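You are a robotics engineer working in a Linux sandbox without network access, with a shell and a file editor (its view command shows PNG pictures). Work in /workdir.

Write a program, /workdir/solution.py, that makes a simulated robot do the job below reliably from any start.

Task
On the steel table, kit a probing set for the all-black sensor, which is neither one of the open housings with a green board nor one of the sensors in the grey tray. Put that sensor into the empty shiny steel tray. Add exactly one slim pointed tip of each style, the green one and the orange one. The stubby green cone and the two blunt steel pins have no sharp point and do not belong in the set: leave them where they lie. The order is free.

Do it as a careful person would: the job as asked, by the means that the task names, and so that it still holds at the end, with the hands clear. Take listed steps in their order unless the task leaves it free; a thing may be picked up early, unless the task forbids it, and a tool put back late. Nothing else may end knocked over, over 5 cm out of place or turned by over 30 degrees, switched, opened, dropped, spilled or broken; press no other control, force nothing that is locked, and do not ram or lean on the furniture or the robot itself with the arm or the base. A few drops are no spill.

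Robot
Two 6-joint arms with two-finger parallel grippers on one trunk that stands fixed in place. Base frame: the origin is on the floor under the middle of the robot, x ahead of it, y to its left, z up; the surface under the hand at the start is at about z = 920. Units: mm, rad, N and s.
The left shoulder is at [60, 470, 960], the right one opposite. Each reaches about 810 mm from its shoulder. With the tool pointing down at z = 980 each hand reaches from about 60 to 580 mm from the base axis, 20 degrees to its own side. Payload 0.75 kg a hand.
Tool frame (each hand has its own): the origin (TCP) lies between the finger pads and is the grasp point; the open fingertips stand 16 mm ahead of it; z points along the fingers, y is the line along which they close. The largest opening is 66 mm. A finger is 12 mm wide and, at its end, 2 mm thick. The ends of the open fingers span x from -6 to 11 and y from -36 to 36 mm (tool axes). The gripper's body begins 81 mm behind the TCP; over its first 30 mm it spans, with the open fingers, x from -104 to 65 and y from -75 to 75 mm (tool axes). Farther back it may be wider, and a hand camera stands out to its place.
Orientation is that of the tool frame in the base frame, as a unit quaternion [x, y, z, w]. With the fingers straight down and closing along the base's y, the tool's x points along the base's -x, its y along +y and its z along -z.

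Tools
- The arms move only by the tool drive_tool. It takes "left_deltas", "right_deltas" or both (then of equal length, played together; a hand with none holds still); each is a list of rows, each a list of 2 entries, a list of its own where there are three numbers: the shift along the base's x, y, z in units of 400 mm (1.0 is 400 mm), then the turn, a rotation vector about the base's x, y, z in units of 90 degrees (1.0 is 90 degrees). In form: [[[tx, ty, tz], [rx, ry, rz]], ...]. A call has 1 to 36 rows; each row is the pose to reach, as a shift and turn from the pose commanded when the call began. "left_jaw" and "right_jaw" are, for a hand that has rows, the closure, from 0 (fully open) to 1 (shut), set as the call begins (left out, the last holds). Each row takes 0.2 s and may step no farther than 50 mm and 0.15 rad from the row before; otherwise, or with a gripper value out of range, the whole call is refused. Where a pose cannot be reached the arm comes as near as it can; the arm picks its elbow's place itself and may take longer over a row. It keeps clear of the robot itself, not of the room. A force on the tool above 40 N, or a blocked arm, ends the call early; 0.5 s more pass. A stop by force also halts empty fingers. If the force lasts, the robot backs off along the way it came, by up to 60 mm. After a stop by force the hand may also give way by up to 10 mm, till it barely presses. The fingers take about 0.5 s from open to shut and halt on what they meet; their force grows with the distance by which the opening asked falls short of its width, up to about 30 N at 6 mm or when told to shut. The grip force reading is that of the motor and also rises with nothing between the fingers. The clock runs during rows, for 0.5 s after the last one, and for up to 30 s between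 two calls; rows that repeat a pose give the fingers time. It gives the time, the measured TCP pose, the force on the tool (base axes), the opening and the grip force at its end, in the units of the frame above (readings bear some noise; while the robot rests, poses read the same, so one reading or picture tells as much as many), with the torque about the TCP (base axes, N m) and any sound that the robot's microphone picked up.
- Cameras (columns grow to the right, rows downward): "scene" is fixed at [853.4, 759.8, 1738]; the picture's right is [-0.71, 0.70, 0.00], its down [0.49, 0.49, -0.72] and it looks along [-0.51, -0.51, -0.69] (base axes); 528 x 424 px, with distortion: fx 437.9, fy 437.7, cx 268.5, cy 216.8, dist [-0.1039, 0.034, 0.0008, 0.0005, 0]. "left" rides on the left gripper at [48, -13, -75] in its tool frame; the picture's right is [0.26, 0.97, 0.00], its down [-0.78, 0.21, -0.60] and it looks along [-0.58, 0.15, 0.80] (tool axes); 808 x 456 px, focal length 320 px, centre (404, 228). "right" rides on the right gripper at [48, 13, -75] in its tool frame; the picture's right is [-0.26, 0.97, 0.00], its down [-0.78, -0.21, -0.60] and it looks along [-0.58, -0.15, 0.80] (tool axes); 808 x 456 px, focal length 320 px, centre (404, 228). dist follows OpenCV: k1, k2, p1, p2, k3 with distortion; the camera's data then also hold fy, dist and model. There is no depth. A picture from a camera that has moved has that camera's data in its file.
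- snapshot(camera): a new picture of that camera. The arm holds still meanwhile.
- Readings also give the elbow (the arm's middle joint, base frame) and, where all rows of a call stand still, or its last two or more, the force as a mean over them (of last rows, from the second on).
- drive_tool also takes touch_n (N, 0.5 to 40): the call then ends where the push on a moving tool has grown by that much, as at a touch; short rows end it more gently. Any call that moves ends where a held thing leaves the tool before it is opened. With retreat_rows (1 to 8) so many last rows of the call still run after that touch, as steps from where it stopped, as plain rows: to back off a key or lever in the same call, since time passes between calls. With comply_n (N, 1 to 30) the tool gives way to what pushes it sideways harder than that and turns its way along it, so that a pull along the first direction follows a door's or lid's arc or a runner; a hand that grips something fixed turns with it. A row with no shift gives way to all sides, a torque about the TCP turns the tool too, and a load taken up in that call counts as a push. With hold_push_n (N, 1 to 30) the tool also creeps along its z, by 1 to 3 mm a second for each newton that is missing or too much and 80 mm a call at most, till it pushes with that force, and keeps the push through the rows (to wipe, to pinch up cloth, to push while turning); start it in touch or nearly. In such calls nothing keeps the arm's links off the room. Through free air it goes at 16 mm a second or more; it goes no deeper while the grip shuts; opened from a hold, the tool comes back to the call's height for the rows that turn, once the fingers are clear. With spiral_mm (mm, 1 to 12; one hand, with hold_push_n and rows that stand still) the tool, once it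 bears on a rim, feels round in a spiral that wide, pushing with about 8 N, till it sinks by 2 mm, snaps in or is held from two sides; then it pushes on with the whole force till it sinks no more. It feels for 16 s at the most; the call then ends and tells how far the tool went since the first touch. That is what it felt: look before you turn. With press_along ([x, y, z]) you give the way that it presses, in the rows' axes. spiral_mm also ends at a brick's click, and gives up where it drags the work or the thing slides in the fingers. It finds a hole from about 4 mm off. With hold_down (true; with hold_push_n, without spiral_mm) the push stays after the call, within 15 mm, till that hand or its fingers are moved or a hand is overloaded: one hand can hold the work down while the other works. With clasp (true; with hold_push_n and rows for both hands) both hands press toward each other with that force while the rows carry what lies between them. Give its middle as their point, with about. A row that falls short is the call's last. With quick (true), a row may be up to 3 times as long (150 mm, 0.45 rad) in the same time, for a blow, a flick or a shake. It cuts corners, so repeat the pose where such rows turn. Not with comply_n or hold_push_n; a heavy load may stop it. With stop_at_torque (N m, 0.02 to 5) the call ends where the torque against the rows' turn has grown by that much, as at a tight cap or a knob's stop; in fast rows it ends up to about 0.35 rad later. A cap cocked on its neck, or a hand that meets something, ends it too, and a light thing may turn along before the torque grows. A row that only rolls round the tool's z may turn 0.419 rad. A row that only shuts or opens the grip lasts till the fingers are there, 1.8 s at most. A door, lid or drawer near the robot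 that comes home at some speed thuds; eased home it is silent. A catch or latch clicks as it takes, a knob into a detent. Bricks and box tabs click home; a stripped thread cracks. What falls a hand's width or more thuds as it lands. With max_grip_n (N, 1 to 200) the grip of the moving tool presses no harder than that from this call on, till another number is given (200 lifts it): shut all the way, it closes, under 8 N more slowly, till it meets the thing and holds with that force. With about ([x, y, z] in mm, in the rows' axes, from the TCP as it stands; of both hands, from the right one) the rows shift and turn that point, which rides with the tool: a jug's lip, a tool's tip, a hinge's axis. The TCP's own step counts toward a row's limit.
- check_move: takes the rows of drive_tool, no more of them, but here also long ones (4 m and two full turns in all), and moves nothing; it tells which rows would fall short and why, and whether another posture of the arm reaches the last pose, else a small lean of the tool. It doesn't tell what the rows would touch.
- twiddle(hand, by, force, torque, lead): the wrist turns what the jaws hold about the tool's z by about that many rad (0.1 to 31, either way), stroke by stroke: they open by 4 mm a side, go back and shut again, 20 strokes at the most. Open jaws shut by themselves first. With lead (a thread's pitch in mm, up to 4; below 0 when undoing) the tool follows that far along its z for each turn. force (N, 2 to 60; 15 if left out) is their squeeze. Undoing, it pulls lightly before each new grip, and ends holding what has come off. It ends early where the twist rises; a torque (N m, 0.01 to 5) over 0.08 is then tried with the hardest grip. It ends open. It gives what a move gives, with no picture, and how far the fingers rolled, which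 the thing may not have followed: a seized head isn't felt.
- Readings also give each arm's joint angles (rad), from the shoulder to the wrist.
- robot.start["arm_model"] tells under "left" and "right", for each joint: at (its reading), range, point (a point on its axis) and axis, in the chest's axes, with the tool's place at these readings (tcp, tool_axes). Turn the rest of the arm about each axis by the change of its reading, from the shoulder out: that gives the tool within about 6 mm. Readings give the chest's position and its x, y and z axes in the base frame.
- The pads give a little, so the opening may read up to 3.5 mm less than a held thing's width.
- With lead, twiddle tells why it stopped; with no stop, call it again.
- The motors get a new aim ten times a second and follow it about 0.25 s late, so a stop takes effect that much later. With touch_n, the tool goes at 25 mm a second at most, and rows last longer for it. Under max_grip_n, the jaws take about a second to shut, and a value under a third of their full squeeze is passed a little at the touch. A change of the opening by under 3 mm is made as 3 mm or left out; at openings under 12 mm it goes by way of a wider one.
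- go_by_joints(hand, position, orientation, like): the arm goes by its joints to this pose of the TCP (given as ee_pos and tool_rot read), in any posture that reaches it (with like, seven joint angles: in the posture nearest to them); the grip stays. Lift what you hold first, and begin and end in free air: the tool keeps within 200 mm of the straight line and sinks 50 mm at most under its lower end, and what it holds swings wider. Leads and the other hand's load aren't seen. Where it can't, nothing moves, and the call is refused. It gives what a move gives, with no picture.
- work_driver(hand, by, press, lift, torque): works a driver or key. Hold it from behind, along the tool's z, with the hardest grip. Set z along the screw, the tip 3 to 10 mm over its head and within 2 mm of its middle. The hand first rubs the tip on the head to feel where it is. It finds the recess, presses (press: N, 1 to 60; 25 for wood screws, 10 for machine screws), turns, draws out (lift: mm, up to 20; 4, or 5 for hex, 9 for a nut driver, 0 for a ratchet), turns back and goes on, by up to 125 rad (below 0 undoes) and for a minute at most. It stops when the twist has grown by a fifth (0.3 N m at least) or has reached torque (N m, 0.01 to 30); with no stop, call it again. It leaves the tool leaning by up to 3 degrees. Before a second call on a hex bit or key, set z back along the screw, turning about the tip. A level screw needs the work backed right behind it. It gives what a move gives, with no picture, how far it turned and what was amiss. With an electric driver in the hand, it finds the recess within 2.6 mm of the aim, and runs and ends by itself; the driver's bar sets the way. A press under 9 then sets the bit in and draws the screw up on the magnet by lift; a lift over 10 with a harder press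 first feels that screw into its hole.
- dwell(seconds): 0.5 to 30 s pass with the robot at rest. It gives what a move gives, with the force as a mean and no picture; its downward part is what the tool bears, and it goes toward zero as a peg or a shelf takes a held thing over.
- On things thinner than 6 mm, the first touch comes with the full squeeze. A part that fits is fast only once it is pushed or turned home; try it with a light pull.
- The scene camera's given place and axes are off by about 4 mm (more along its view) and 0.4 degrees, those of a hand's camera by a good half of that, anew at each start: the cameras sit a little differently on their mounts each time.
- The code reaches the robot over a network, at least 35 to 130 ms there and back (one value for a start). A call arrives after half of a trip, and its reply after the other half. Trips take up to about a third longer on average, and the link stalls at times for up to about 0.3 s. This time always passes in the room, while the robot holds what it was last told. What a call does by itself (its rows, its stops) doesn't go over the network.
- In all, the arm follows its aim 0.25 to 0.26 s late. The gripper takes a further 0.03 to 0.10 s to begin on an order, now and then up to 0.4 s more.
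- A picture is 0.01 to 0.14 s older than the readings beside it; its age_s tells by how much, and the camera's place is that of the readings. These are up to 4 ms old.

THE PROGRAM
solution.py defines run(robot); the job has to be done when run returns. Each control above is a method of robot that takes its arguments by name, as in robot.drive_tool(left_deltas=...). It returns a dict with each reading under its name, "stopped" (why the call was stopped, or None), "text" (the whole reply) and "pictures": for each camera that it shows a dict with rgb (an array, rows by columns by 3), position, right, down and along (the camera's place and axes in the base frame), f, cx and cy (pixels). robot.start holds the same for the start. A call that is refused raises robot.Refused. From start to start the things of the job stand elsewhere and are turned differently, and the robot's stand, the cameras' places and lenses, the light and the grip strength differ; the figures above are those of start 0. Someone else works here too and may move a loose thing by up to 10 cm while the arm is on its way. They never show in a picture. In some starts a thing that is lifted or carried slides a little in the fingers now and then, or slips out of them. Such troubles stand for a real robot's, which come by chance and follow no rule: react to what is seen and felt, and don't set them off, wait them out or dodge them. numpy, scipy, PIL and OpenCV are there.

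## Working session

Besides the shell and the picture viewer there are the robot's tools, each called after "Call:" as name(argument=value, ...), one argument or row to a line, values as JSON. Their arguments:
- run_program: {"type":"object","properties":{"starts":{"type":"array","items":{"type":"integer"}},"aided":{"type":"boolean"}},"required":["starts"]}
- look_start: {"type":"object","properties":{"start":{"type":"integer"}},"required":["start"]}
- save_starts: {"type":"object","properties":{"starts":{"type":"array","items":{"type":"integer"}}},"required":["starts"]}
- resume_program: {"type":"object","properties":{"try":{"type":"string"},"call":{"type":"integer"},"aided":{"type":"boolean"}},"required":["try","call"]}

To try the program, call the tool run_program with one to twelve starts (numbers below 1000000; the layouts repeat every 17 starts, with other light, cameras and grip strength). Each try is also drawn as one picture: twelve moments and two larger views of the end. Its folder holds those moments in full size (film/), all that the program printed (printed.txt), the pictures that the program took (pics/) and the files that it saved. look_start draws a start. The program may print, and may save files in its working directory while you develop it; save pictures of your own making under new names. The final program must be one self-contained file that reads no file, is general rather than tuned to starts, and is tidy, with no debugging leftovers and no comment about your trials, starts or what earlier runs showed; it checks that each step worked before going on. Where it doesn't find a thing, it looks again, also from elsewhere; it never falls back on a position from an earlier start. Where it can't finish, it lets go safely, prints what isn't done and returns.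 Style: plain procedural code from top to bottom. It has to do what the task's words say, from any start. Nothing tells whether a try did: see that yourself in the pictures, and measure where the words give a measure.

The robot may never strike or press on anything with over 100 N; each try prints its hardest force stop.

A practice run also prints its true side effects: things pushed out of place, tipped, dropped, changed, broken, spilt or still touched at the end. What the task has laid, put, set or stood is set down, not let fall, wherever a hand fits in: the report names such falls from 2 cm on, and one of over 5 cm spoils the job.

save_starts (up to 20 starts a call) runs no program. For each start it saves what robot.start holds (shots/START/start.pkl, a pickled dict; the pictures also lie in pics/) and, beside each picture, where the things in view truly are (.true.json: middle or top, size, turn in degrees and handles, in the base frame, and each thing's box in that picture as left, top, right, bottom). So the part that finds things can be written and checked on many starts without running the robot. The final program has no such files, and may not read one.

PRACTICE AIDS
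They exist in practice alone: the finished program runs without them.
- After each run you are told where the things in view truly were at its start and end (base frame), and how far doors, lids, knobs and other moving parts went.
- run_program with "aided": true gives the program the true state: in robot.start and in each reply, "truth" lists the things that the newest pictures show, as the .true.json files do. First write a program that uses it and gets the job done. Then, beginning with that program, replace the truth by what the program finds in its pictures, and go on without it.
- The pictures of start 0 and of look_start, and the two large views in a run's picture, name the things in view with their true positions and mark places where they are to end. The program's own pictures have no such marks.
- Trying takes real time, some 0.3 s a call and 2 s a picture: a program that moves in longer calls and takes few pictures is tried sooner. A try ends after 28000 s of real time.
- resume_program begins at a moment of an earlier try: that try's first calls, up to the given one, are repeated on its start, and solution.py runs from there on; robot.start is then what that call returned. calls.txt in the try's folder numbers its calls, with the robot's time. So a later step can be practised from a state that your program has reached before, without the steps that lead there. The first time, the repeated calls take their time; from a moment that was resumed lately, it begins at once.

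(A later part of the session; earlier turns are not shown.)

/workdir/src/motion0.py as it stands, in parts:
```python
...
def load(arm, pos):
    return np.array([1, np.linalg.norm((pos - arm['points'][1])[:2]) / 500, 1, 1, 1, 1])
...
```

```bash
cd /workdir; python3 - <<'E'
from dev import *
d=pickle.load(open('shots/7/start.pkl','rb'))
for h in('left','right'):
    c=d['pictures'][h];R=Rot.from_quat(d[h+'_tool_rot']).as_matrix()
    print(R.T@(c['position']-d[h+'_ee_pos']),np.round(np.array([c['right'],c['down'],c['along']])@R,3).tolist())
ims=[cv2.imread(f'runs/005_start7/pics/{n}.png') for n in('000_left','006_left','008_left','010_left')]
ims=[(255*np.clip(im/200.,0,1)**0.6).astype(np.uint8) for im in ims]
cv2.imwrite('z.png',np.vstack([np.hstack(ims[:2]),np.hstack(ims[2:])]))
E
```

```text
[ 47.42 -13.34 -74.6 ] [[0.258, 0.966, 0.0], [-0.775, 0.207, -0.597], [-0.577, 0.154, 0.802]]
[ 47.8   12.6  -75.18] [[-0.255, 0.967, 0.001], [-0.776, -0.204, -0.597], [-0.577, -0.153, 0.802]]
```

View /workdir/z.png

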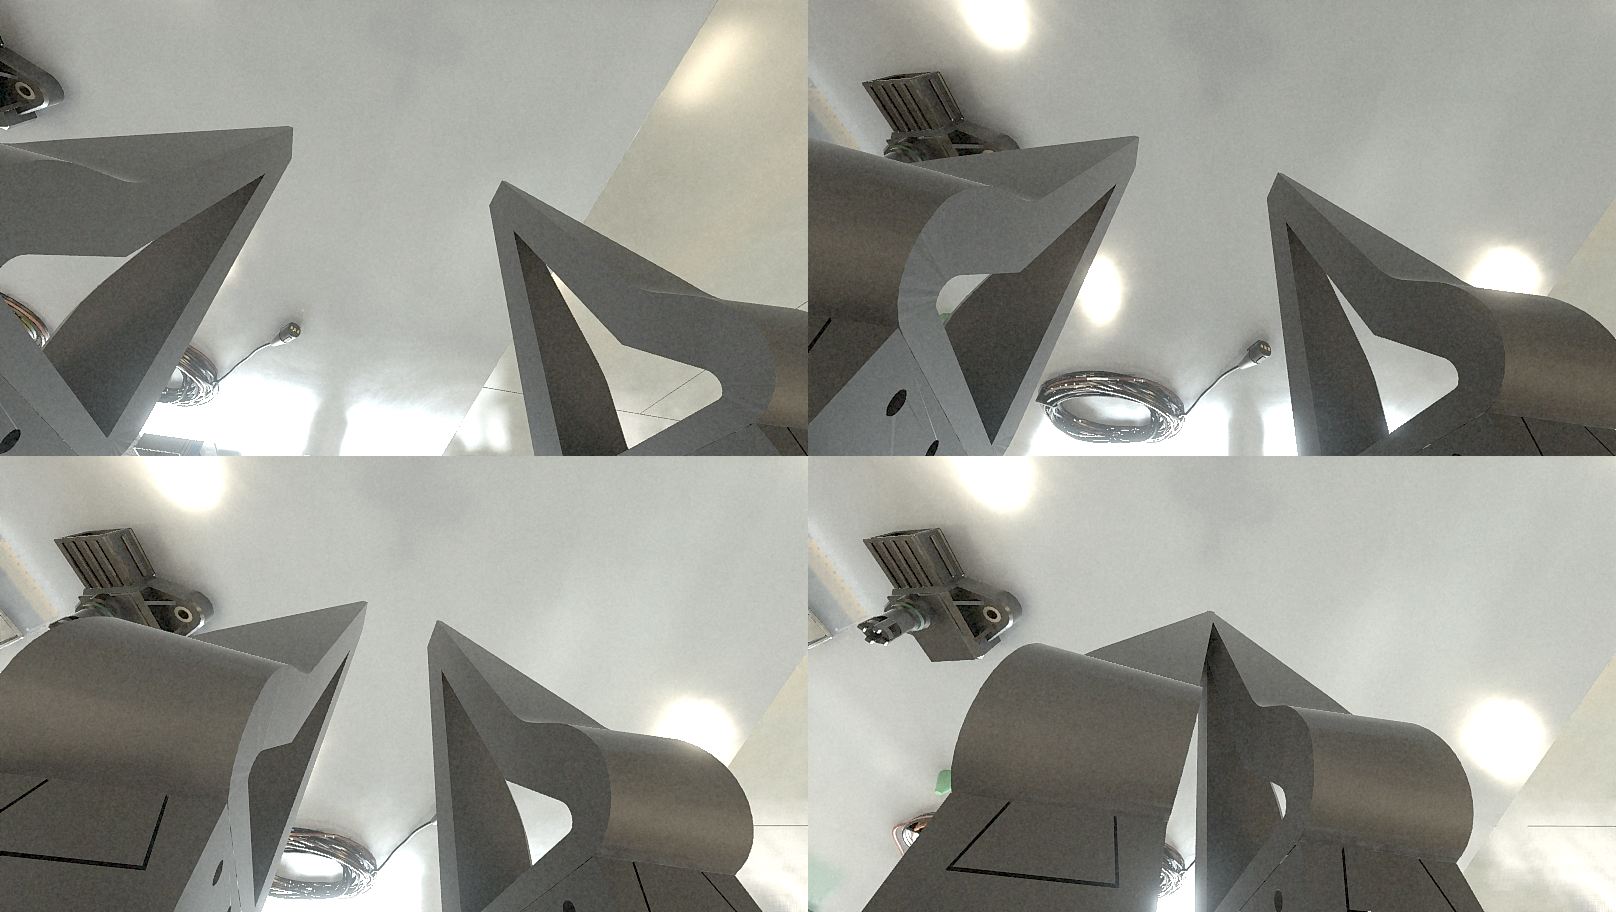

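```bash
cd /workdir; python3 - <<'E'
from dev import *
C=np.array([47.6,-13,-75]);M=np.array([[0.258,0.966,0.0],[-0.775,0.207,-0.597],[-0.577,0.154,0.802]])
def ray(u,v): return np.array([(u-404)/320.1,(v-228)/320.1,1])@M
def tri(obs,side):
    A=[];b=[]
    for g,u,v in obs:
        d=ray(u,v);d/=np.linalg.norm(d);P=np.eye(3)-np.outer(d,d);A.append(P);b.append(P@(C-[0,side*g/2,0]))
    return np.linalg.lstsq(np.vstack(A),np.concatenate(b),rcond=None)[0]
print('A left',tri([(65.9,293,127),(43.9,331,137),(22,367,146),(0,404,156)],-1))
print('A right',tri([(65.9,502,181),(43.9,472,173),(22,438,164),(0,406,156)],1))
print('B left',tri([(65.9,291,158),(43.9,327,165)],-1))
print('B right',tri([(65.9,489,206),(43.9,459,199),(22,428,190)],1))
print('apex l',tri([(65.9,264,174),(43.9,308,184),(22,350,193)],-1))
print('apex r',tri([(65.9,514,232),(43.9,479,223),(22,442,214)],1))
print('bulge foot r',tri([(65.9,751,424),(43.9,678,413),(22,594,400),(0,494,387)],1))
print('bulge foot r outer',tri([(22,733,420),(0,652,407)],1))
print('bulge top r outer',tri([(43.9,742,296),(22,683,281),(0,612,268)],1))
print('bulge top l outer',tri([(22,95,160),(0,228,187)],-1))
print('crossing r',tri([(65.9,722,298),(43.9,668,285),(22,605,272),(0,540,258)],1))
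for name,side,g,pts in (('right inner',1,65.9,[(502,181),(489,206),(532,455),(640,290),(700,296),(750,325),(775,380),(751,424),(690,455)]),('left inner',-1,65.9,[(293,127),(291,158),(130,450),(140,182),(80,163),(0,170)]),('left inner',-1,43.9,[(331,137),(327,165),(195,455),(225,203),(170,187),(110,230),(90,300),(92,335)])):
    o=[]
    for u,v in pts:
        d=ray(u,v);o.append((C+d*(side*g/2+2.5-C[1])/d[1])[[0,2]].round(1).tolist())
    print(name,o)
E
```

```text
A left [ 8.73 -2.75 15.85]
A right [ 7.41 -1.8  18.54]
B left [-1.44 -3.   17.2 ]
B right [-1.96 -2.63 17.13]
apex l [ 2.25 -4.66 -1.74]
apex r [ 2.05 -0.99 -1.82]
bulge foot r [ 18.64   4.44 -58.53]
bulge foot r outer [ 18.97  22.92 -58.55]
bulge top r outer [ 25.82  22.   -43.5 ]
bulge top l outer [ 29.21 -24.94 -49.05]
crossing r [ 22.32  14.32 -40.13]
right inner [[3.2, 27.8], [-8.1, 28.1], [-24.6, -48.3], [18.9, -38.3], [25.3, -45.0], [27.1, -51.1], [24.8, -56.7], [19.4, -59.1], [10.3, -59.2]]
left inner [[17.7, -4.8], [10.1, -4.9], [3.6, -62.2], [30.0, -52.0], [33.9, -56.4], [35.5, -60.6]]
left inner [[26.2, -24.9], [21.3, -25.2], [22.3, -67.6], [37.0, -61.4], [40.2, -65.2], [40.4, -68.0], [38.9, -69.2], [37.8, -69.6]]
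```

```bash
cd /workdir; cat > fing.py <<'E'
from dev import *
M=np.array([[0.258,0.966,0.0],[-0.775,0.207,-0.597],[-0.577,0.154,0.802]])
def parts(p):
    xa,xb,ty,xc,xd,w,xe,ze,r,y0,xf,w2=p
    blade=[(x,y,16) for x in(xa,xb) for y in(0,ty)]+[(x,y,-58) for x in(xc,xd) for y in(0,)]+[(x,w,-58) for x in(xc,xd)]
    a=np.linspace(0,2*np.pi,12,endpoint=False)
    bulge=[(xe+r*np.cos(t),y,ze+r*np.sin(t)) for t in a for y in(y0,w2)]
    carr=[(x,y,z) for x in(xc,xf) for y in(y0,w2) for z in(-55,-81)]
    return [np.array(q,float) for q in(blade,bulge,carr)]
def mask(p,C,gap,sg):
    m=np.zeros((456*2,808*2),np.uint8);MM=M*[[sg,1,sg],[1,sg,1],[1,sg,1]]
    for s in(-1,1):
        for q in parts(p):
            P=(q+[0,gap/2,0])*[1,s,1]-C;d=P@MM.T
            u=d[:,:2]/np.maximum(d[:,2:],3)*320.1+[404,228]
            cv2.fillConvexPoly(m,cv2.convexHull(np.round((u*2+.5)*16).astype(np.int32)),255,shift=4)
    return cv2.resize(m,(808,456),interpolation=cv2.INTER_AREA)/255.
names=[('000_left',65.9,1),('006_left',43.9,1),('008_left',22,1),('010_left',0,1),('054_right',43.9,-1),('056_right',22,-1),('058_right',0,-1)]
ims=[cv2.imread(f'runs/005_start7/pics/{n[0]}.png') for n in names]
obs=[]
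for im in ims:
    m=(cv2.GaussianBlur(im.mean(2),(0,0),1)<75).astype(np.uint8)
    obs.append(m.astype(float))
def res(x):
    o=[]
    for (n,g,sg),m in zip(names,obs):
        C=x[12:15] if sg>0 else x[15:18]
        d=(mask(x[:12],C,g,sg)-m)
        d=np.where(d>0,d*.5,d)
        d=cv2.resize(d,(202,114),interpolation=cv2.INTER_AREA)[25:]
        o.append(cv2.GaussianBlur(d,(0,0),1).ravel())
    return np.r_[np.concatenate(o),(x[12:15]-[47.6,-13,-75])/3,(x[15:18]-[47.6,13,-75])/3,x[0]+x[1]-5]
x0=np.r_[-2,8,1,-14,20,22,17,-50,11,3,19,24,47.6,-10.7,-75,47.6,13,-75]
def jac(x):
    return np.array([(res(x+d)-res(x-d))/.5 for d in np.eye(18)*.25]).T
r=least_squares(res,x0,jac,loss='soft_l1',f_scale=.2,max_nfev=15)
print(r.x)
out=[]
for (n,g,sg),im in list(zip(names,ims)):
    m=(mask(r.x[:12],r.x[12:15] if sg>0 else r.x[15:18],g,sg)>.5).astype(np.uint8)
    im=(255*np.clip(im/200.,0,1)**0.6).astype(np.uint8)
    cv2.drawContours(im,cv2.findContours(m,cv2.RETR_LIST,1)[0],-1,(0,0,255),1);out.append(im)
cv2.imwrite('z.png',np.vstack([np.hstack(out[:2]),np.hstack([out[3],out[5]])]))
E
time python3 fing.py
```

```text
[ -0.66  11.27   0.42  -8.33  32.55  20.52  21.88 -53.53  12.17   0.7   27.34  21.62  51.66  -8.54 -77.27  46.55  11.57 -71.33]
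real	0m6.959s
user	0m8.629s
sys	0m1.189s
```

View /workdir/z.png

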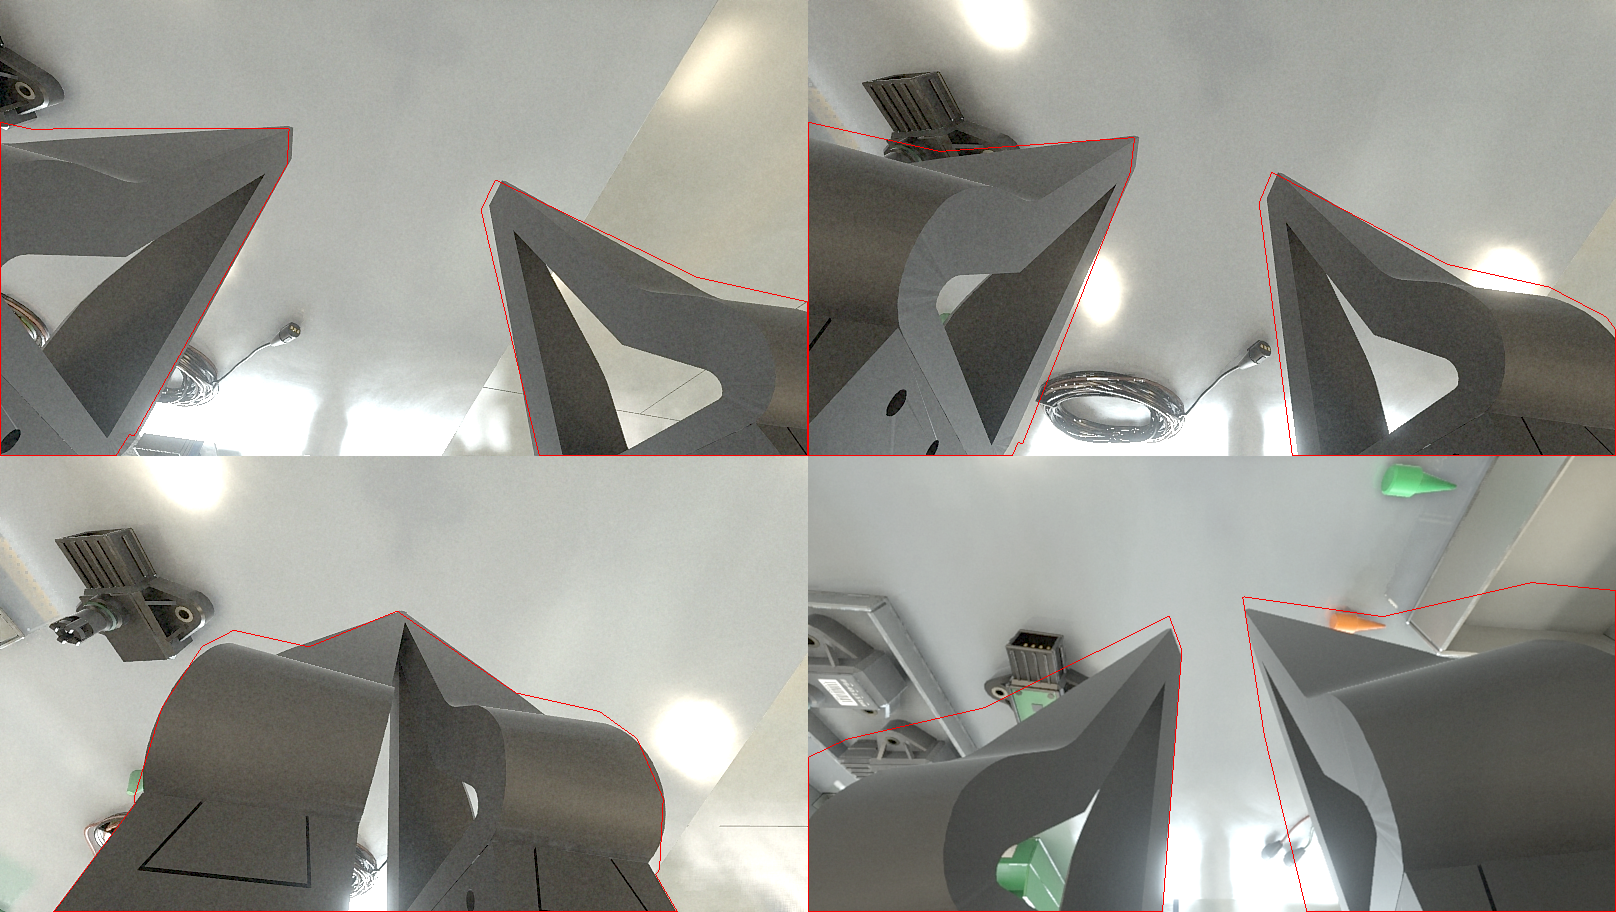

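```bash
cd /workdir; python3 - <<'E'
from dev import *
for s in range(20):
    d=pickle.load(open(f'shots/{s}/start.pkl','rb'))
    line=''
    for cam in('scene','right'):
        im=d['pictures'][cam]['rgb'].astype(float)
        t=json.load(open(f'shots/{s}/pics/000_{cam}.true.json'))['things']
        g=im.mean(2);m=(g>np.percentile(g,55))&(g<230);wb=np.median(im[m],0);w=im/wb*wb.mean()
        line+=f' | {wb.astype(int)}'
        for x in [a for a in t if 'nozzle' in a['name']]+[a for a in t if 'cone' in a['name']]:
            if 'box' not in x: line+=' -';continue
            b=x['box'];p=w[b[1]:b[3]+1,b[0]:b[2]+1].reshape(-1,3)
            if len(p)==0: continue
            c=p.max(1)-p.min(1);k=p[c>=np.percentile(c,85)].mean(0)
            line+=f' {k.astype(int)}'
    print(s,line)
E
```

```text
0  | [124 120 101] [162  85  47] [ 52 114  69] [67 97 82] | [119 117 106] [185  96  51] [ 61 135  73] [ 72 104  77]
1  | [116 122 114] [200 106  56] [ 55 124  75] [ 74 113  93] | [122 122 116] [201 101  48] [ 58 137  71] -
2  | [117 111  99] [182 100  56] [ 77 150  96] [ 89 129 103] | [103 101  96] [158  76  35] [ 47 107  57] [65 92 70]
3  | [92 92 78] [159  88  52] [ 69 123  87] [ 67 104  86] | [101 105  95] [152  74  37] [ 56 114  66] [65 88 68]
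4  | [98 98 88] [155  81  45] [46 94 61] [65 96 80] | [97 99 95] [170  84  41] [ 50 115  61] -
5  | [166 159 148] [235 163  86] [109 227 137] [166 241 193] | [142 138 127] [209 108  51] [ 59 143  72] [ 85 118  90]
6  | [94 98 88] [170  93  53] [ 51 115  72] [ 76 117 100] | [93 98 97] [143  68  32] [ 50 108  62] -
7  | [132 138 130] [222 112  51] [ 76 166 102] [114 165 137] | [105 109 106] [158  78  40] [ 56 118  67] [ 75 105  82]
8  | [110 113 104] [206 113  63] [ 67 137  86] [103 149 122] | [107 110 104] [182  94  51] [ 58 120  67] [ 74 106  81]
9  | [112 113 109] [221 129  80] [ 87 168 110] [112 166 138] | [118 125 122] [186 121  95] [ 69 132  78] [ 84 112  90]
10  | [95 87 71] [136  72  35] [ 49 106  67] [61 91 75] | [126 125 111] [176  87  42] [ 71 143  84] -
11  | [122 145 148] [196 110  65] [ 68 132  83] [62 93 74] | [128 130 124] [182  92  47] [ 60 134  72] [ 94 132 104]
12  | [151 141 119] [148  79  38] [ 49 113  71] [ 62 100  85] | [115 110  99] [164  79  35] [ 54 118  64] [66 94 70]
13  | [119 118 102] [187  95  46] [ 49 118  70] [ 72 112  92] | [116 121 113] [201  99  40] [ 52 135  66] [ 77 113  83]
14  | [106 106  97] [203 117  72] [ 75 148  96] [105 141 117] | [123 118 108] [184  95  51] [ 63 127  71] [ 80 112  84]
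15  | [110 112 101] [183 104  66] [ 62 119  79] [ 75 118 101] | [120 119 110] [175  82  35] [ 53 123  64] -
16  | [135 124 111] [221 116  53] [ 61 140  78] [ 83 122  96] | [152 150 149] [230 124  59] [ 77 178  94] [104 153 113]
17  | [122 122 107] [198 112  63] [ 62 133  85] [ 86 134 113] | [113 117 110] [178  88  42] [ 52 120  63] [ 72 103  78]
18  | [118 120 109] [189  97  44] [ 50 122  70] [ 72 112  91] | [117 123 117] [202  98  40] [ 51 134  67] -
19  | [ 95 104  99] [188 100  52] [43 93 56] [61 93 75] | [129 131 124] [215 122  80] [ 70 145  82] [ 80 112  86]
```

```bash
cd /workdir; cat > src/a_head.py <<'E'
"""Kit the all-black sensor and the green and the orange tip into the steel tray.

Things are found by fitting their shapes to the pictures. Lengths are in mm, angles in rad.
"""
import cv2
import numpy as np
from scipy.spatial import ConvexHull
from scipy.spatial.transform import Rotation

TABLE = 920.0
UP = np.array([0.0, 0.0, 1.0])
HANDS = ('left', 'right')
JOINTS = [0, 1, 3, 4, 5, 6]
TRAY_HALF = np.array([109.0, 89.0])
TRAY_HEIGHT = 50.0
TRAY_FLOOR = 2.0
OPENING = 66.0


# ---------------------------------------------------------------- geometry and shapes

def turn(vector):
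    return Rotation.from_rotvec(vector).as_matrix()


def turn_between(start, end):
    return Rotation.from_matrix(end @ start.T).as_rotvec()


def heading_of(vector):
    return np.arctan2(vector[1], vector[0])


def level_unit(heading):
    return np.array([np.cos(heading), np.sin(heading), 0.0])


def uprighting(direction):
    """The least rotation that stands a unit vector upright."""
    axis = np.cross(direction, UP)
    return turn(axis / (np.linalg.norm(axis) + 1e-9) * np.arccos(np.clip(direction[2], -1, 1)))


def placed(points, thing):
    return points @ thing['rot'].T + thing['pos']


def block(xs, ys, zs):
    return np.array([[x, y, z] for x in xs for y in ys for z in zs], float)


def ring(centre, radius, axis, count=16):
    """Points on a circle round the x, y or z axis (0, 1 or 2)."""
    angles = np.arange(count) * 2 * np.pi / count
    return np.roll(np.c_[0 * angles, np.cos(angles), np.sin(angles)], axis, 1) * radius + centre


# Shapes are lists of convex parts. The sensor's origin is under its port, a tip's in its hub.
SENSOR = [
    np.vstack([block((-20.5, 20.5), (-13, 47), (0, 30)), block((-18.5, 18.5), (-11, 45), (33.5,))]),
    block((-18, 18), (-47, -13), (1, 25.5)),
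    np.vstack([ring([x, 14, z], 13, 2) for x in (-39, 39) for z in (0, 17)] + [block((-20, 20), (-11, 39), (0, 17))]),
    np.vstack([ring([0, 0, z], 10, 2) for z in (33, 49)]),
    np.vstack([ring([0, 0, z], 7, 2) for z in (49, 73)]),
]
TIP = [
    np.vstack([ring([-9, 0, 0], 7.2, 0), ring([9, 0, 0], 7.8, 0)]),
    np.vstack([ring([9, 0, 0], 5.3, 0), ring([36, 0, 0], 0.7, 0)]),
]
TIP_RADIUS = 7.5
FINGER = [
    np.vstack([block((-2, 8), (0, 1), (16,)), block((-14, 22), (0, 21), (-58,))]),
    np.vstack([ring([18, y, -51], 11, 1) for y in (2, 22)]),
    block((-14, 20), (2, 23), (-55, -81)),
]


def fingers(gap):
    return [(part + [0, gap / 2, 0]) * [1, side, 1] for side in (-1, 1) for part in FINGER]

E
cat > src/b_see.py <<'E'

# ---------------------------------------------------------------- pictures

def project(view, points):
    local = (points - view['pos']) @ view['axes'].T
    x, y = np.moveaxis(local[..., :2] / np.maximum(local[..., 2:], 2.0), -1, 0)
    if view['dist'].any():
        k1, k2, p1, p2, k3 = view['dist']
        r = np.minimum(x * x + y * y, 2.0)
        grow = 1 + k1 * r + k2 * r ** 2 + k3 * r ** 3
        x, y = x * grow + 2 * p1 * x * y + p2 * (r + 2 * x * x), y * grow + p1 * (r + 2 * y * y) + 2 * p2 * x * y
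    return np.stack([x, y], -1) * view['focal'] + view['centre']


def back_project(view, pixels, height):
    """Where the rays through these pixels meet the level plane at this height."""
    flat = (np.asarray(pixels, float).reshape(-1, 1, 2) - view['centre']) / view['focal']
    rays = np.c_[cv2.undistortPoints(flat, np.eye(3), view['dist'])[:, 0], np.ones(len(flat))] @ view['axes']
    return view['pos'] + rays * (height - view['pos'][2]) / np.minimum(rays[:, 2:], -1e-3)


def pixels_per_mm(view, point):
    return view['focal'][0] / max((point - view['pos']) @ view['axes'][2], 30)


def sample(image, pixels):
    flat = pixels.astype(np.float32).reshape(len(pixels), -1, 2)
    return cv2.remap(image, flat, None, cv2.INTER_LINEAR).reshape(pixels.shape[:-1] + image.shape[2:])


def paint(view, parts):
    """The mask of the pixels that these convex parts cover."""
    mask = np.zeros(view['rgb'].shape[:2], np.uint8)
    for part in parts:
        pixels = np.clip(project(view, part), -20000, 20000)
        cv2.fillConvexPoly(mask, cv2.convexHull(np.round(pixels * 8).astype(np.int32)), 1, shift=3)
    return mask


def spread(mask, pixels):
    return cv2.dilate(mask.astype(np.uint8), cv2.getStructuringElement(cv2.MORPH_ELLIPSE, (2 * pixels + 1,) * 2))


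def make_view(picture, hidden=()):
    """A picture with its camera and the layers that the fits use; `hidden` parts mask it."""
    view = dict(rgb=picture['rgb'], pos=np.array(picture['position'], float),
                axes=np.array([picture['right'], picture['down'], picture['along']], float),
                focal=np.array([picture['f'], picture.get('fy', picture['f'])]),
                centre=np.array([picture['cx'], picture['cy']]) - 0.5,
                dist=np.array(picture.get('dist', np.zeros(5)), float), tilt_doubt=0.01, height_doubt=4.0)
    clear = 1 - spread(paint(view, hidden), 4)
    clear[:3], clear[-3:], clear[:, :3], clear[:, -3:] = 0, 0, 0, 0
    view['clear'] = clear.astype(np.float32)
    rgb = cv2.GaussianBlur(picture['rgb'].astype(np.float32), (0, 0), 0.7)
    grey = rgb.mean(2)
    steel = (clear > 0) & (grey > np.percentile(grey[clear > 0], 45)) & (grey < 235)
    white = np.median(rgb[steel], 0) if steel.any() else np.ones(3)
    red, green, blue = np.moveaxis(rgb * np.float32(white.mean() / white), 2, 0)
    floor = 0.25 * np.float32(white.mean())
    view['dark'] = -np.log(grey + floor / 2)
    view['green'] = np.clip(np.minimum(green - red, 1.3 * (green - blue)) / (green + floor), 0, 1)
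    view['orange'] = np.clip(np.minimum(1.2 * (red - green), 4 * (green - blue)) / (red + floor), 0, 1)
    return view


def slopes(layer, blur):
    smooth = cv2.GaussianBlur(layer, (0, 0), blur)
    return np.dstack([cv2.Sobel(smooth, cv2.CV_32F, 1, 0), cv2.Sobel(smooth, cv2.CV_32F, 0, 1)]) / 8


# ---------------------------------------------------------------- fitting shapes to edges

def outline(view, parts, count=160):
    """Points on the silhouette of convex parts, with their outward normals in the picture."""
    hulls = []
    for part in parts:
        pixels = project(view, part)
        order = cv2.convexHull(pixels.astype(np.float32), returnPoints=False).ravel()
        sides = np.roll(pixels[order], -1, 0) - pixels[order]
        lengths = np.linalg.norm(sides, axis=1) + 1e-9
        hulls.append((part[order], pixels[order], lengths, sides[:, ::-1] * [1, -1] / lengths[:, None]))
    spacing = sum(hull[2].sum() for hull in hulls) / (2 * count)
    points, normals = [], []
    for corners, _, lengths, outward in hulls:
        ends = np.cumsum(lengths)
        along = np.arange(spacing / 2, ends[-1], spacing)
        side = np.searchsorted(ends, along)
        share = ((ends[side] - along) / lengths[side])[:, None]
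        points.append(corners[side] * share + np.roll(corners, -1, 0)[side] * (1 - share))
        normals.append(outward[side])
    points, normals = np.vstack(points), np.vstack(normals)
    beyond = project(view, points) + 0.7 * normals
    free = np.ones(len(points), bool)
    for _, pixels, _, outward in hulls:
        free &= (beyond @ outward.T - (pixels * outward).sum(1)).max(1) > 0
    return points[free], normals[free]


def tray_edges(view, tray):
    """Points on the tray's rim, floor and corner edges that the camera can see, with their normals."""
    corners = np.array([[1, 1], [-1, 1], [-1, -1], [1, -1], [1, 1]]) * TRAY_HALF
    lines = [(np.r_[a, z], np.r_[b, z], 30) for a, b in zip(corners, corners[1:]) for z in (TRAY_HEIGHT, 1)]
    lines += [(np.r_[a, 0], np.r_[a, TRAY_HEIGHT], 6) for a in corners[:4]]
    points = np.vstack([np.linspace(a, b, count + 2)[1:-1] for a, b, count in lines])
    ways = np.vstack([np.tile((b - a) / 200, (count, 1)) for a, b, count in lines])
    eye = (view['pos'] - tray['pos']) @ tray['rot']
    at_rim = points + (eye - points) * (TRAY_HEIGHT - points[:, 2:]) / np.maximum(eye[2] - points[:, 2:], 1)
    from_inside = (np.abs(at_rim[:, :2]) < TRAY_HALF + 0.01).all(1)
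    from_outside = ((np.abs(points[:, :2]) > TRAY_HALF - 0.01) & (eye[:2] * np.sign(points[:, :2]) > TRAY_HALF)).any(1)
    points, ways = points[from_inside | from_outside], ways[from_inside | from_outside]
    sides = project(view, placed(points + ways, tray)) - project(view, placed(points, tray))
    return placed(points, tray), sides[:, ::-1] * [1, -1] / (np.linalg.norm(sides, axis=1)[:, None] + 1e-9)


def edges_of(view, thing):
    """The edge points of a thing that lie in the clear part of a picture, and their share of all."""
    if thing['name'] == 'tray':
        points, normals = tray_edges(view, thing)
    else:
        points, normals = outline(view, [placed(part, thing) for part in thing['parts']])
    clear = sample(view['clear'], project(view, points)) > 0.99
    return points[clear], normals[clear], clear.mean()


def edge_evidence(view, thing, pixels, normals, offsets):
    """How much the picture looks like this thing's edge at each offset along each normal (0 to 1)."""
    layer, faint = LOOKS[thing['name']]
    if 'slopes ' + layer not in view:
        view['slopes ' + layer] = slopes(view[layer], 0.6) * view['clear'][..., None]
    slope = sample(view['slopes ' + layer], pixels[:, None] + offsets[:, None] * normals[:, None])
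    size = np.linalg.norm(slope, axis=2) + 1e-6
    agree = -(slope * normals[:, None]).sum(2) / size
    agree = np.abs(agree) if thing['name'] == 'tray' else np.maximum(agree, 0)
    return agree ** 6 * size / (size + faint)


LOOKS = {'tray': ('dark', 0.015), 'sensor': ('dark', 0.04), 'fingers': ('dark', 0.04),
         'green tip': ('green', 0.03), 'orange tip': ('orange', 0.03)}


def fit(view, thing, reach, prior):
    """Move a thing till its edges lie on the picture's, seeking `reach` mm far at first.

    `prior(thing)` gives the rows and misses that say what is known of its pose beforehand.
    The result holds its score (0 to 1) and the share of its outline that was in sight.
    """
    thing = dict(thing, score=0.0, share=0.0)
    first = max(reach * pixels_per_mm(view, thing['pos']), 3.0)
    for width in np.geomspace(first, 1.5, 9):
        points, normals, _ = edges_of(view, thing)
        if len(points) < 20:
            return thing
        pixels = project(view, points)
        offsets = np.arange(-np.ceil(1.5 * width), np.ceil(1.5 * width) + 0.1, 0.5)
        evidence = edge_evidence(view, thing, pixels, normals, offsets) ** 3
        slope = np.stack([((project(view, points + step) - pixels) * normals).sum(1) for step in np.eye(3)], 1)
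        rows = np.c_[slope, np.cross(points - thing['pos'], slope)]
        known, miss = prior(thing)
        change = np.zeros(6)
        for narrow in (0.7, 0.55, 0.4):
            near = evidence * np.exp(-0.5 * ((offsets - (rows @ change)[:, None]) / (narrow * width)) ** 2)
            total = near.sum(1) + 1e-9
            weight = total / (total + 0.1) * 0.3 / max(0.25 * width, 0.6) ** 2
            change = np.linalg.solve(rows.T * weight @ rows + known.T @ known + np.diag([1e-3] * 3 + [1] * 3),
                                     rows.T * weight @ (near @ offsets / total) + known.T @ miss)
        thing['pos'], thing['rot'] = thing['pos'] + change[:3], turn(change[3:]) @ thing['rot']
    points, normals, thing['share'] = edges_of(view, thing)
    if len(points) >= 20:
        evidence = edge_evidence(view, thing, project(view, points), normals, np.arange(-1.5, 1.6, 0.5))
        thing['score'] = evidence.max(1).mean()
    return thing


def resting(view, up, height):
    """The prior of a thing that rests with its direction `up` upright and its origin at this height."""
    def prior(thing):
        normal, sight = thing['rot'] @ up, view['pos'] - thing['pos']
        rows = np.array([[0, 0, 0, 0, 1, 0], [0, 0, 0, -1, 0, 0], np.r_[-normal, np.cross(normal, sight)]])
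        miss = np.r_[-normal[:2], view['pos'][2] - height - normal @ sight]
        doubt = np.array([view['tilt_doubt'], view['tilt_doubt'], view['height_doubt']])
        return rows / doubt[:, None], miss / doubt
    return prior


def staying(pose, shift_doubt, turn_doubt):
    """The prior of a thing that is near this pose."""
    def prior(thing):
        doubt = np.repeat([shift_doubt, turn_doubt], 3)
        return np.diag(1 / doubt), np.r_[pose['pos'] - thing['pos'], turn_between(thing['rot'], pose['rot'])] / doubt
    return prior


# ---------------------------------------------------------------- finding the things

def top_view(view, layer, height, centre, radius, cell):
    """A layer seen from above on a level plane: its values, where they are clear, and their places."""
    steps = np.arange(-radius, radius + 1, cell)
    places = np.dstack(np.meshgrid(centre[0] + steps, centre[1] + steps, [height]))
    pixels = project(view, places)
    blur = max(0.4 * cell * pixels_per_mm(view, np.r_[centre[:2], height]), 0.3)
    ahead = (places - view['pos']) @ view['axes'][2] > 20
    return sample(cv2.GaussianBlur(view[layer], (0, 0), blur), pixels), ahead * sample(view['clear'], pixels), places


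def peaks(scores, apart, count):
    """The indices of the highest local maxima of a map."""
    rows, cols = np.nonzero((scores >= cv2.dilate(scores, np.ones((apart, apart)))) & (scores > 0))
    order = np.argsort(-scores[rows, cols])[:count]
    return list(zip(rows[order], cols[order]))


def find_tray(view, centre, radius):
    """The best match of the tray within this radius: its rim is sought from above, then all is fitted."""
    cell, border = 3.0, 50
    dark, clear, places = top_view(view, 'dark', TABLE + TRAY_HEIGHT, centre, radius + border * cell, cell)
    slope = slopes(dark, 0.6)
    size = np.linalg.norm(slope, axis=2) + 1e-6
    clear = cv2.erode(np.float32(clear > 0.99), np.ones((3, 3)))
    slack = 3 + 2 * int(view['tilt_doubt'] > 0.04)
    span = len(dark) - 2 * border
    headings = np.radians(np.arange(0, 180, 3))
    scores = np.zeros((len(headings), span, span), np.float32)
    for index, heading in enumerate(headings):
        for axis in (0, 1):
            across, along = (level_unit(heading + k * np.pi / 2)[:2] for k in (axis, axis + 1))
            evidence = (slope @ np.float32(across) / size) ** 8 * size / (size + 0.03)
            evidence = np.where(clear, cv2.dilate(evidence, np.ones((slack, slack))), np.float32(0.15))
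            for side in (-1, 1):
                line = side * TRAY_HALF[axis] * across + np.outer(np.linspace(-0.95, 0.95, 16), along) * TRAY_HALF[1 - axis]
                cells = border + np.round(line / cell).astype(int)
                scores[index] += np.sqrt(sum(evidence[y:y + span, x:x + span] for x, y in cells) / 16)
    trays = []
    for row, col in peaks(scores.max(0), 5, 5):
        guess = dict(name='tray', pos=np.r_[places[row + border, col + border, :2], TABLE],
                     rot=turn(UP * headings[scores[:, row, col].argmax()]))
        trays.append(fit(view, guess, 3 + slack, resting(view, UP, TABLE)))
    return max(trays, key=lambda tray: tray['score'] * min(1, 2 * tray['share']))


def dark_spots(view, centre, radius, count):
    """Places where something of the sensor's size is darker than what lies round it."""
    dark, clear, places = top_view(view, 'dark', TABLE + 20, centre, radius + 80, 4.0)
    inner, outer = (cv2.GaussianBlur(np.dstack([dark * clear, clear]), (0, 0), blur) for blur in (5, 14))
    contrast = inner[..., 0] / (inner[..., 1] + 1e-4) - outer[..., 0] / (outer[..., 1] + 1e-4)
    contrast *= (inner[..., 1] > 0.4) & (np.abs(places[..., :2] - centre[:2]).max(2) <= radius)
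    return [places[cell] for cell in peaks(np.float32(contrast - 0.03), 15, count)]


def sweep(view, guesses, slack, count):
    """Slide each guess's outline up to `slack` mm over the picture; returns the best, so shifted."""
    scale = pixels_per_mm(view, guesses[0]['pos'])
    slope = slopes(view['dark'], 2.5 * scale) * view['clear'][..., None]
    slope /= np.linalg.norm(slope, axis=2, keepdims=True) + 0.02 / scale
    steps = np.arange(-slack, slack + 1, 4.0) * scale
    shifts = np.dstack(np.meshgrid(steps, steps)).reshape(-1, 2)
    ranked = []
    for guess in guesses:
        points, normals = outline(view, [placed(part, guess) for part in guess['parts']], 50)
        scores = -(sample(slope, project(view, points)[:, None] + shifts) * normals[:, None]).sum(2).mean(0)
        middle = guess['pos'] + 20 * UP
        moved = back_project(view, project(view, middle) + shifts[scores.argmax()], middle[2])[0]
        ranked.append((scores.max(), dict(guess, pos=guess['pos'] + moved - middle)))
    return [guess for _, guess in sorted(ranked, key=lambda pair: -pair[0])[:count]]


def green_share(view, thing):
    """The share of a thing's picture that is green."""
    inside = (paint(view, [placed(part, thing) for part in thing['parts']]) > 0) & (view['clear'] > 0)
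    return (view['green'][inside] > 0.12).sum() / max(inside.sum(), 1)


def find_sensors(view, centre, radius, count):
    """Matches of the all-black sensor, standing on its base, within this radius; the best first."""
    found = []
    for spot in dark_spots(view, centre, radius, count):
        rots = [turn(UP * heading) for heading in np.radians(np.arange(0, 360, 12))]
        guesses = [dict(name='sensor', parts=SENSOR, rot=rot, pos=np.r_[spot[:2], TABLE] - 8 * rot[:, 1]) for rot in rots]
        fits = [fit(view, guess, 6, resting(view, UP, TABLE)) for guess in sweep(view, guesses, 28, 3)]
        best = max(fits, key=lambda thing: thing['score'])
        best['green'] = green_share(view, best)
        found.append(best)
    return sorted(found, key=lambda thing: -thing['score'])


def find_tips(view, name, centre, radius):
    """Matches of a slim tip of this colour, lying down within this radius; the best first."""
    layer = view[LOOKS[name][0]] * view['clear']
    count, labels, stats, middles = cv2.connectedComponentsWithStats(np.uint8(layer > 0.13))
    found = []
    for label in range(1, count):
        spot = back_project(view, middles[label], TABLE + TIP_RADIUS)[0]
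        area = stats[label, cv2.CC_STAT_AREA] / pixels_per_mm(view, spot) ** 2
        if np.linalg.norm((spot - centre)[:2]) > radius or not 60 < area < 2000 or stats[label, cv2.CC_STAT_AREA] < 8:
            continue
        colour = np.percentile(layer[labels == label], 75)
        blob = (labels == label) & (layer > colour / 2)
        spot = back_project(view, np.argwhere(blob).mean(0)[::-1], TABLE + TIP_RADIUS)[0]
        rots = [turn(UP * heading) for heading in np.radians(np.arange(0, 360, 15))]
        guesses = [dict(name=name, parts=TIP, rot=rot, pos=spot - 6 * rot[:, 0]) for rot in rots]
        guesses.sort(key=lambda guess: -overlap(view, guess, blob))
        fits = [fit(view, guess, 4, resting(view, UP, TABLE + TIP_RADIUS)) for guess in guesses[:3]]
        for tip in fits:
            tip['edge'] = tip['score']
            tip['score'], tip['colour'] = overlap(view, tip, blob), colour
        found.append(max(fits, key=lambda tip: tip['score']))
    return sorted(found, key=lambda tip: -tip['score'])


def overlap(view, thing, blob):
    """Intersection over union of a thing's picture and a mask."""
    shape = (paint(view, [placed(part, thing) for part in thing['parts']]) > 0) & (view['clear'] > 0)
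    return np.count_nonzero(shape & blob) / max(np.count_nonzero(shape | blob), 1)

E
cat > lib.py <<'E'
import pickle,json,time,glob,os,sys
for _f in ('a_head','b_see'): exec(compile(open(f'/workdir/src/{_f}.py').read(),_f,'exec'))
np.set_printoptions(suppress=True,precision=2,linewidth=190)
def tool_of(c,h):
    sg=1 if h=='left' else -1
    Rt=np.array([[0.2575*sg,0.966,0.0],[-0.775,0.2065*sg,-0.597],[-0.577,0.154*sg,0.802]])
    T=Rotation.from_matrix(np.array([c['right'],c['down'],c['along']]).T@Rt).as_matrix()
    return dict(pos=np.array(c['position'])-T@np.array([47.7,-12.7*sg,-75]),rot=T)
def loadpic(p):
    c=json.load(open(p[:-4]+'.json'));c['rgb']=cv2.imread(p)[...,::-1].copy();return c
def handview(c,h,gap=66):
    t=tool_of(c,h);v=make_view(c,[placed(p,t) for p in fingers(gap)]);v['tilt_doubt']=.07;v['height_doubt']=8;v['tool']=t;return v
def draw(v,things,scale=1):
    im=np.ascontiguousarray(cv2.resize(v['rgb'][...,::-1],None,fx=scale,fy=scale,interpolation=cv2.INTER_CUBIC))
    for t in things:
        p,n,_=edges_of(v,t)
        for u in (project(v,p)+.5)*scale-.5: cv2.circle(im,tuple(np.round(u).astype(int)),0 if scale==1 else 1,(255,0,255),-1)
    return im
def grid(ims,n):
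    ims=list(ims)
    while len(ims)%n: ims.append(ims[0]*0)
    return np.vstack([np.hstack(ims[i:i+n]) for i in range(0,len(ims),n)])
def yaw(t): return round(np.degrees(heading_of(t['rot'][:,0])),1)
E
cat > t1.py <<'E'
from lib import *
for s in range(20):
    d=pickle.load(open(f'shots/{s}/start.pkl','rb'))
    T=json.load(open(f'shots/{s}/pics/000_scene.true.json'))['things']
    g=lambda n:[x for x in T if x['name']==n]
    v=make_view(d['pictures']['scene']);C=np.array([520,0,920.])
    t0=time.time();t=find_tray(v,C,330);t1=time.time()
    x=g('steel tray')[0]
    o=f"{s} tray {(t['pos']-x['centre']+[0,0,25]).round()} {(yaw(t)-x['yaw']+90)%180-90:.1f} {t['score']:.2f} {t1-t0:.1f}s"
    S=find_sensors(v,C,520,10);x=g('pressure sensor')[0];t2=time.time()
    o+=f" | sens {(S[0]['pos']-x['centre']+[0,0,37]).round()} {(yaw(S[0])-x['yaw']+180)%360-180:.0f} "+' '.join(f"{a['score']:.2f}/{a['green']:.2f}" for a in S[:3])+f" {t2-t1:.1f}s"
    for n,x in zip(('orange tip','green tip'),g('dosing nozzle')):
        F=find_tips(v,n,C,520)
        o+=f" | {n[0]} "+(f"{(F[0]['pos']-x['centre'])[:2].round()} {yaw(F[0]):.0f} " if F else '')+' '.join(f"{a['score']:.2f}/{a['colour']:.2f}" for a in F[:2])
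    print(o,round(time.time()-t2,1))
E
python3 t1.py
```

```text
0 tray [-8.  6.  2.] -1.1 0.76 0.7s | sens [-9. -4. -2.] 0 0.74/0.00 0.72/0.13 0.65/0.21 0.7s | o [-2. -1.] 94 0.81/0.42 0.25/0.23 | g [ -6. -10.] -99 0.67/0.39 0.66/0.21 0.2
1 tray [  2.   3. -12.] -2.2 0.76 0.8s | sens [ 8.  1. -8.] -0 0.76/0.00 0.74/0.30 0.37/0.00 0.7s | o [ 18. -17.] 88 0.84/0.46 0.24/0.15 | g [ 16. -16.] 86 0.82/0.36 0.56/0.19 0.3
2 tray [-3. 14. -2.] 0.8 0.79 0.8s | sens [-5. -1. -7.] -1 0.70/0.00 0.61/0.22 0.59/0.21 0.7s | o [-2. 11.] 96 0.76/0.39 0.41/0.17 | g [ 2. 12.] 92 0.84/0.34 0.68/0.23 0.6
3 tray [22. 10.  4.] -0.3 0.79 0.8s | sens [ 6.  6. -8.] -0 0.75/0.00 0.66/0.21 0.42/0.00 0.7s | o [23.  5.] 95 0.81/0.44 0.44/0.16 | g [23.  2.] 91 0.61/0.30 0.60/0.20 0.3
4 tray [ 0.  5. -2.] -0.4 0.75 0.8s | sens [  95. -689.    8.] 113 0.78/0.01 0.76/0.00 0.61/0.17 0.7s | o [10.  3.] 98 0.77/0.43 0.26/0.15 | g [8. 1.] 98 0.76/0.34 0.63/0.22 0.3
5 tray [-7. -0. -9.] -0.3 0.71 0.7s | sens [-4.  3. -8.] -0 0.75/0.00 0.72/0.23 0.45/0.00 0.7s | o [  5. -17.] 106 0.49/0.29 0.34/0.14 | g [  4. -16.] 90 0.75/0.38 0.63/0.35 0.3
6 tray [-1. -2. -5.] 1.4 0.73 0.8s | sens [-2.  1. -1.] 0 0.71/0.00 0.41/0.00 0.39/0.00 0.7s | o [  5. -18.] 93 0.76/0.45 0.34/0.16 | g [  4. -18.] 92 0.82/0.38 0.59/0.20 0.4
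7 tray [-2. -2. -7.] -0.8 0.77 0.7s | sens [-0. -5. -4.] 1 0.66/0.00 0.37/0.00 0.34/0.00 0.7s | o [ -3. -22.] 89 0.82/0.47 0.42/0.19 | g [ -2. -20.] 90 0.83/0.43 0.60/0.23 0.3
8 tray [ 4. -9. 22.] 0.1 0.79 0.8s | sens [  44. -750.    0.] -157 0.77/0.03 0.75/0.00 0.36/0.00 0.7s | o [ -4. -13.] 89 0.80/0.43 0.36/0.17 | g [ -5. -12.] 89 0.82/0.37 0.55/0.23 0.3
9 tray [ 0. -3. -5.] 0.0 0.82 0.7s | sens [6. 1. 2.] 0 0.74/0.00 0.64/0.27 0.59/0.00 0.7s | o [ 14. -14.] 93 0.69/0.42 0.32/0.16 | g [ 12. -15.] 93 0.78/0.35 0.61/0.19 0.3
10 tray [-2. 13.  1.] -0.1 0.81 0.8s | sens [-0. -1. -6.] 1 0.72/0.00 0.60/0.25 0.59/0.23 0.7s | o [-3.  2.] 94 0.80/0.42 0.47/0.17 | g [-1.  2.] 93 0.80/0.36 0.65/0.24 0.3
11 tray [  4.  -3. -10.] 0.6 0.72 0.9s | sens [-2. -3.  2.] -1 0.69/0.00 0.61/0.22 0.60/0.22 0.7s | o [ -4. -10.] -82 0.74/0.38 0.11/0.16 | g [-3. -9.] 87 0.75/0.34 0.62/0.22 0.3
12 tray [-0. -7. -0.] 0.5 0.75 0.7s | sens [ -3.   5. -12.] 1 0.74/0.00 0.34/0.00 0.32/0.00 0.7s | o [ -2. -18.] 90 0.91/0.43 0.42/0.18 | g [ -1. -17.] 90 0.81/0.38 0.52/0.18 0.2
13 tray [-1. -3.  4.] 0.6 0.74 0.7s | sens [-5.  5. -5.] -0 0.76/0.00 0.46/0.00 0.39/0.00 0.7s | o [  1. -20.] 90 0.87/0.50 0.38/0.21 | g [  0. -18.] 90 0.85/0.41 0.54/0.21 0.2
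14 tray [21. 11.  7.] -1.0 0.82 0.8s | sens [15. -2. -3.] -1 0.73/0.00 0.62/0.24 0.39/0.00 0.7s | o [22. -6.] 97 0.69/0.40 0.27/0.15 | g [ 21. -10.] 100 0.67/0.35 0.54/0.19 0.3
15 tray [  3.   3. -11.] 0.6 0.76 0.7s | sens [ 3.  5. -9.] -0 0.75/0.00 0.73/0.00 0.48/0.00 0.8s | o [25. -2.] 92 0.71/0.40 0.45/0.22 | g [29.  1.] 91 0.64/0.34 0.57/0.18 0.2
16 tray [-3. -5. -6.] 0.6 0.83 0.7s | sens [-1. -4. -5.] -0 0.75/0.00 0.69/0.23 0.65/0.00 0.7s | o [  7. -16.] 90 0.76/0.46 0.32/0.18 | g [  7. -15.] 89 0.84/0.40 0.57/0.22 0.2
17 tray [ 2. -8.  1.] 0.9 0.79 0.8s | sens [-8. -4. -6.] 1 0.79/0.00 0.63/0.00 0.53/0.00 0.8s | o [ 23. -13.] 91 0.78/0.42 0.45/0.21 | g [ 23. -14.] 90 0.84/0.34 0.53/0.18 0.3
18 tray [-7.  5. -7.] -0.7 0.72 0.7s | sens [-2.  8. -7.] 0 0.78/0.00 0.75/0.25 0.50/0.00 0.7s | o [  8. -13.] 89 0.84/0.48 0.30/0.17 | g [  8. -12.] 89 0.82/0.41 0.64/0.33 0.3
19 tray [-3.  2. -4.] 0.2 0.78 0.8s | sens [-2. -2. -1.] 0 0.78/0.00 0.63/0.21 0.60/0.21 0.7s | o [-0.  7.] 91 0.84/0.44 0.40/0.22 | g [-2. -2.] 91 0.73/0.33 0.64/0.21 0.2
```

```bash
cd /workdir; sed -i "s/tilt_doubt=0.01, height_doubt=4.0/tilt_doubt=0.001, height_doubt=0.5/" src/b_see.py; cat > t2.py <<'E'
from lib import *
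ims=[]
def crop(v,t,scale,w=130,h=110):
    u=project(v,t['pos']+UP*(25 if t['name']=='sensor' else 0)+(13*t['rot'][:,0] if 'tip' in t['name'] else 0))
    im=draw(dict(v,rgb=(255*np.clip(v['rgb']/200.,0,1)**.7).astype(np.uint8)),[t],scale)
    return cv2.getRectSubPix(im,(520,440),tuple(u*scale))
for p in sorted(glob.glob('runs/002_start0/pics/0*_left.png'))[1:]:
    v=handview(loadpic(p),'left');S=find_sensors(v,np.array([656,286,920.]),130,3);t=S[0]
    print(p[-12:],t['pos'],np.degrees(turn_between(turn(UP*np.radians(-84)),t['rot'])),[(round(a['score'],2),round(a['share'],2),round(a['green'],2)) for a in S]);ims.append(crop(v,t,2))
for p in sorted(glob.glob('runs/002_start0/pics/0*_right.png'))[1:]:
    v=handview(loadpic(p),'right');S=find_tips(v,'orange tip',np.array([510,-167,920.]),130);t=S[0]
    print(p[-12:],t['pos'],np.degrees(turn_between(turn(UP*np.radians(90)),t['rot'])),[(round(a['score'],2),round(a['edge'],2),round(a['colour'],2)) for a in S]);ims.append(crop(v,t,3))
    t=find_tray(v,np.array([355,0,920.]),120);print('   tray',t['pos'],np.degrees(turn_between(turn(UP*np.radians(165)),t['rot'])),t['score'],t['share'])
cv2.imwrite('z.png',grid([ims[i] for i in(1,3,4,6,9,10)],3))
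E
python3 t2.py
```

```text
003_left.png [666.19 288.17 920.05] [-4.42 -0.16  4.93] [(np.float64(0.69), np.float64(1.0), np.float64(0.0)), (np.float64(0.17), np.float64(1.0), np.float64(0.0))]
007_left.png [664.64 285.49 919.48] [-5.32 -0.2   5.25] [(np.float64(0.66), np.float64(1.0), np.float64(0.0)), (np.float64(0.53), np.float64(0.17), np.float64(0.0)), (np.float64(0.32), np.float64(0.26), np.float64(0.0))]
010_left.png [675.23 292.14 900.81] [  -6.51    6.46 -113.72] [(np.float64(0.49), np.float64(1.0), np.float64(0.0)), (np.float64(0.27), np.float64(0.3), np.float64(0.0)), (np.float64(0.26), np.float64(0.38), np.float64(0.0))]
013_left.png [660.11 282.97 917.7 ] [  2.96   9.27 123.09] [(np.float64(0.42), np.float64(1.0), np.float64(0.0)), (np.float64(0.23), np.float64(0.75), np.float64(0.0)), (np.float64(0.2), np.float64(0.6), np.float64(0.0))]
017_left.png [659.1  284.12 917.36] [  4.46  10.29 122.11] [(np.float64(0.5), np.float64(0.75), np.float64(0.0)), (np.float64(0.39), np.float64(1.0), np.float64(0.0)), (np.float64(0.27), np.float64(0.74), np.float64(0.0))]
020_left.png [788.55 238.47 937.72] [-0.81 -2.87 12.16] [(np.float64(0.51), np.float64(0.46), np.float64(0.0)), (np.float64(0.46), np.float64(1.0), np.float64(0.0)), (np.float64(0.25), np.float64(0.95), np.float64(0.0))]
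024_left.png [667.9  286.41 929.06] [-6.37  0.61  5.34] [(np.float64(0.76), np.float64(1.0), np.float64(0.0)), (np.float64(0.3), np.float64(1.0), np.float64(0.0)), (np.float64(0.2), np.float64(0.85), np.float64(0.0))]
28_right.png [ 505.7  -189.94  951.57] [ 7.44  0.03 -4.08] [(np.float64(0.9), np.float64(0.62), np.float32(0.53))]
   tray [377.3   24.38 927.87] [ -5.12   2.67 -90.44] 0.8164660940195557 0.48412698412698413
32_right.png [ 503.96 -188.4   942.97] [ 4.48 -0.66 -4.69] [(np.float64(0.91), np.float64(0.62), np.float32(0.55))]
   tray [384.96  26.95 928.9 ] [ -8.46   1.16 -88.75] 0.7616665142328316 0.4596774193548387
35_right.png [ 504.34 -187.74  936.21] [ 9.04 -0.66 -4.53] [(np.float64(0.92), np.float64(0.62), np.float32(0.56))]
   tray [472.81 -89.47 915.08] [ -2.12  -5.22 -18.53] 0.35863578415887076 0.696969696969697
38_right.png [ 506.62 -188.02  930.17] [ 7.8  -4.01 -5.05] [(np.float64(0.93), np.float64(0.63), np.float32(0.55))]
   tray [ 452.94 -110.96  909.8 ] [ -2.66  -5.09 -18.24] 0.42732169687591304 0.4734848484848485
```

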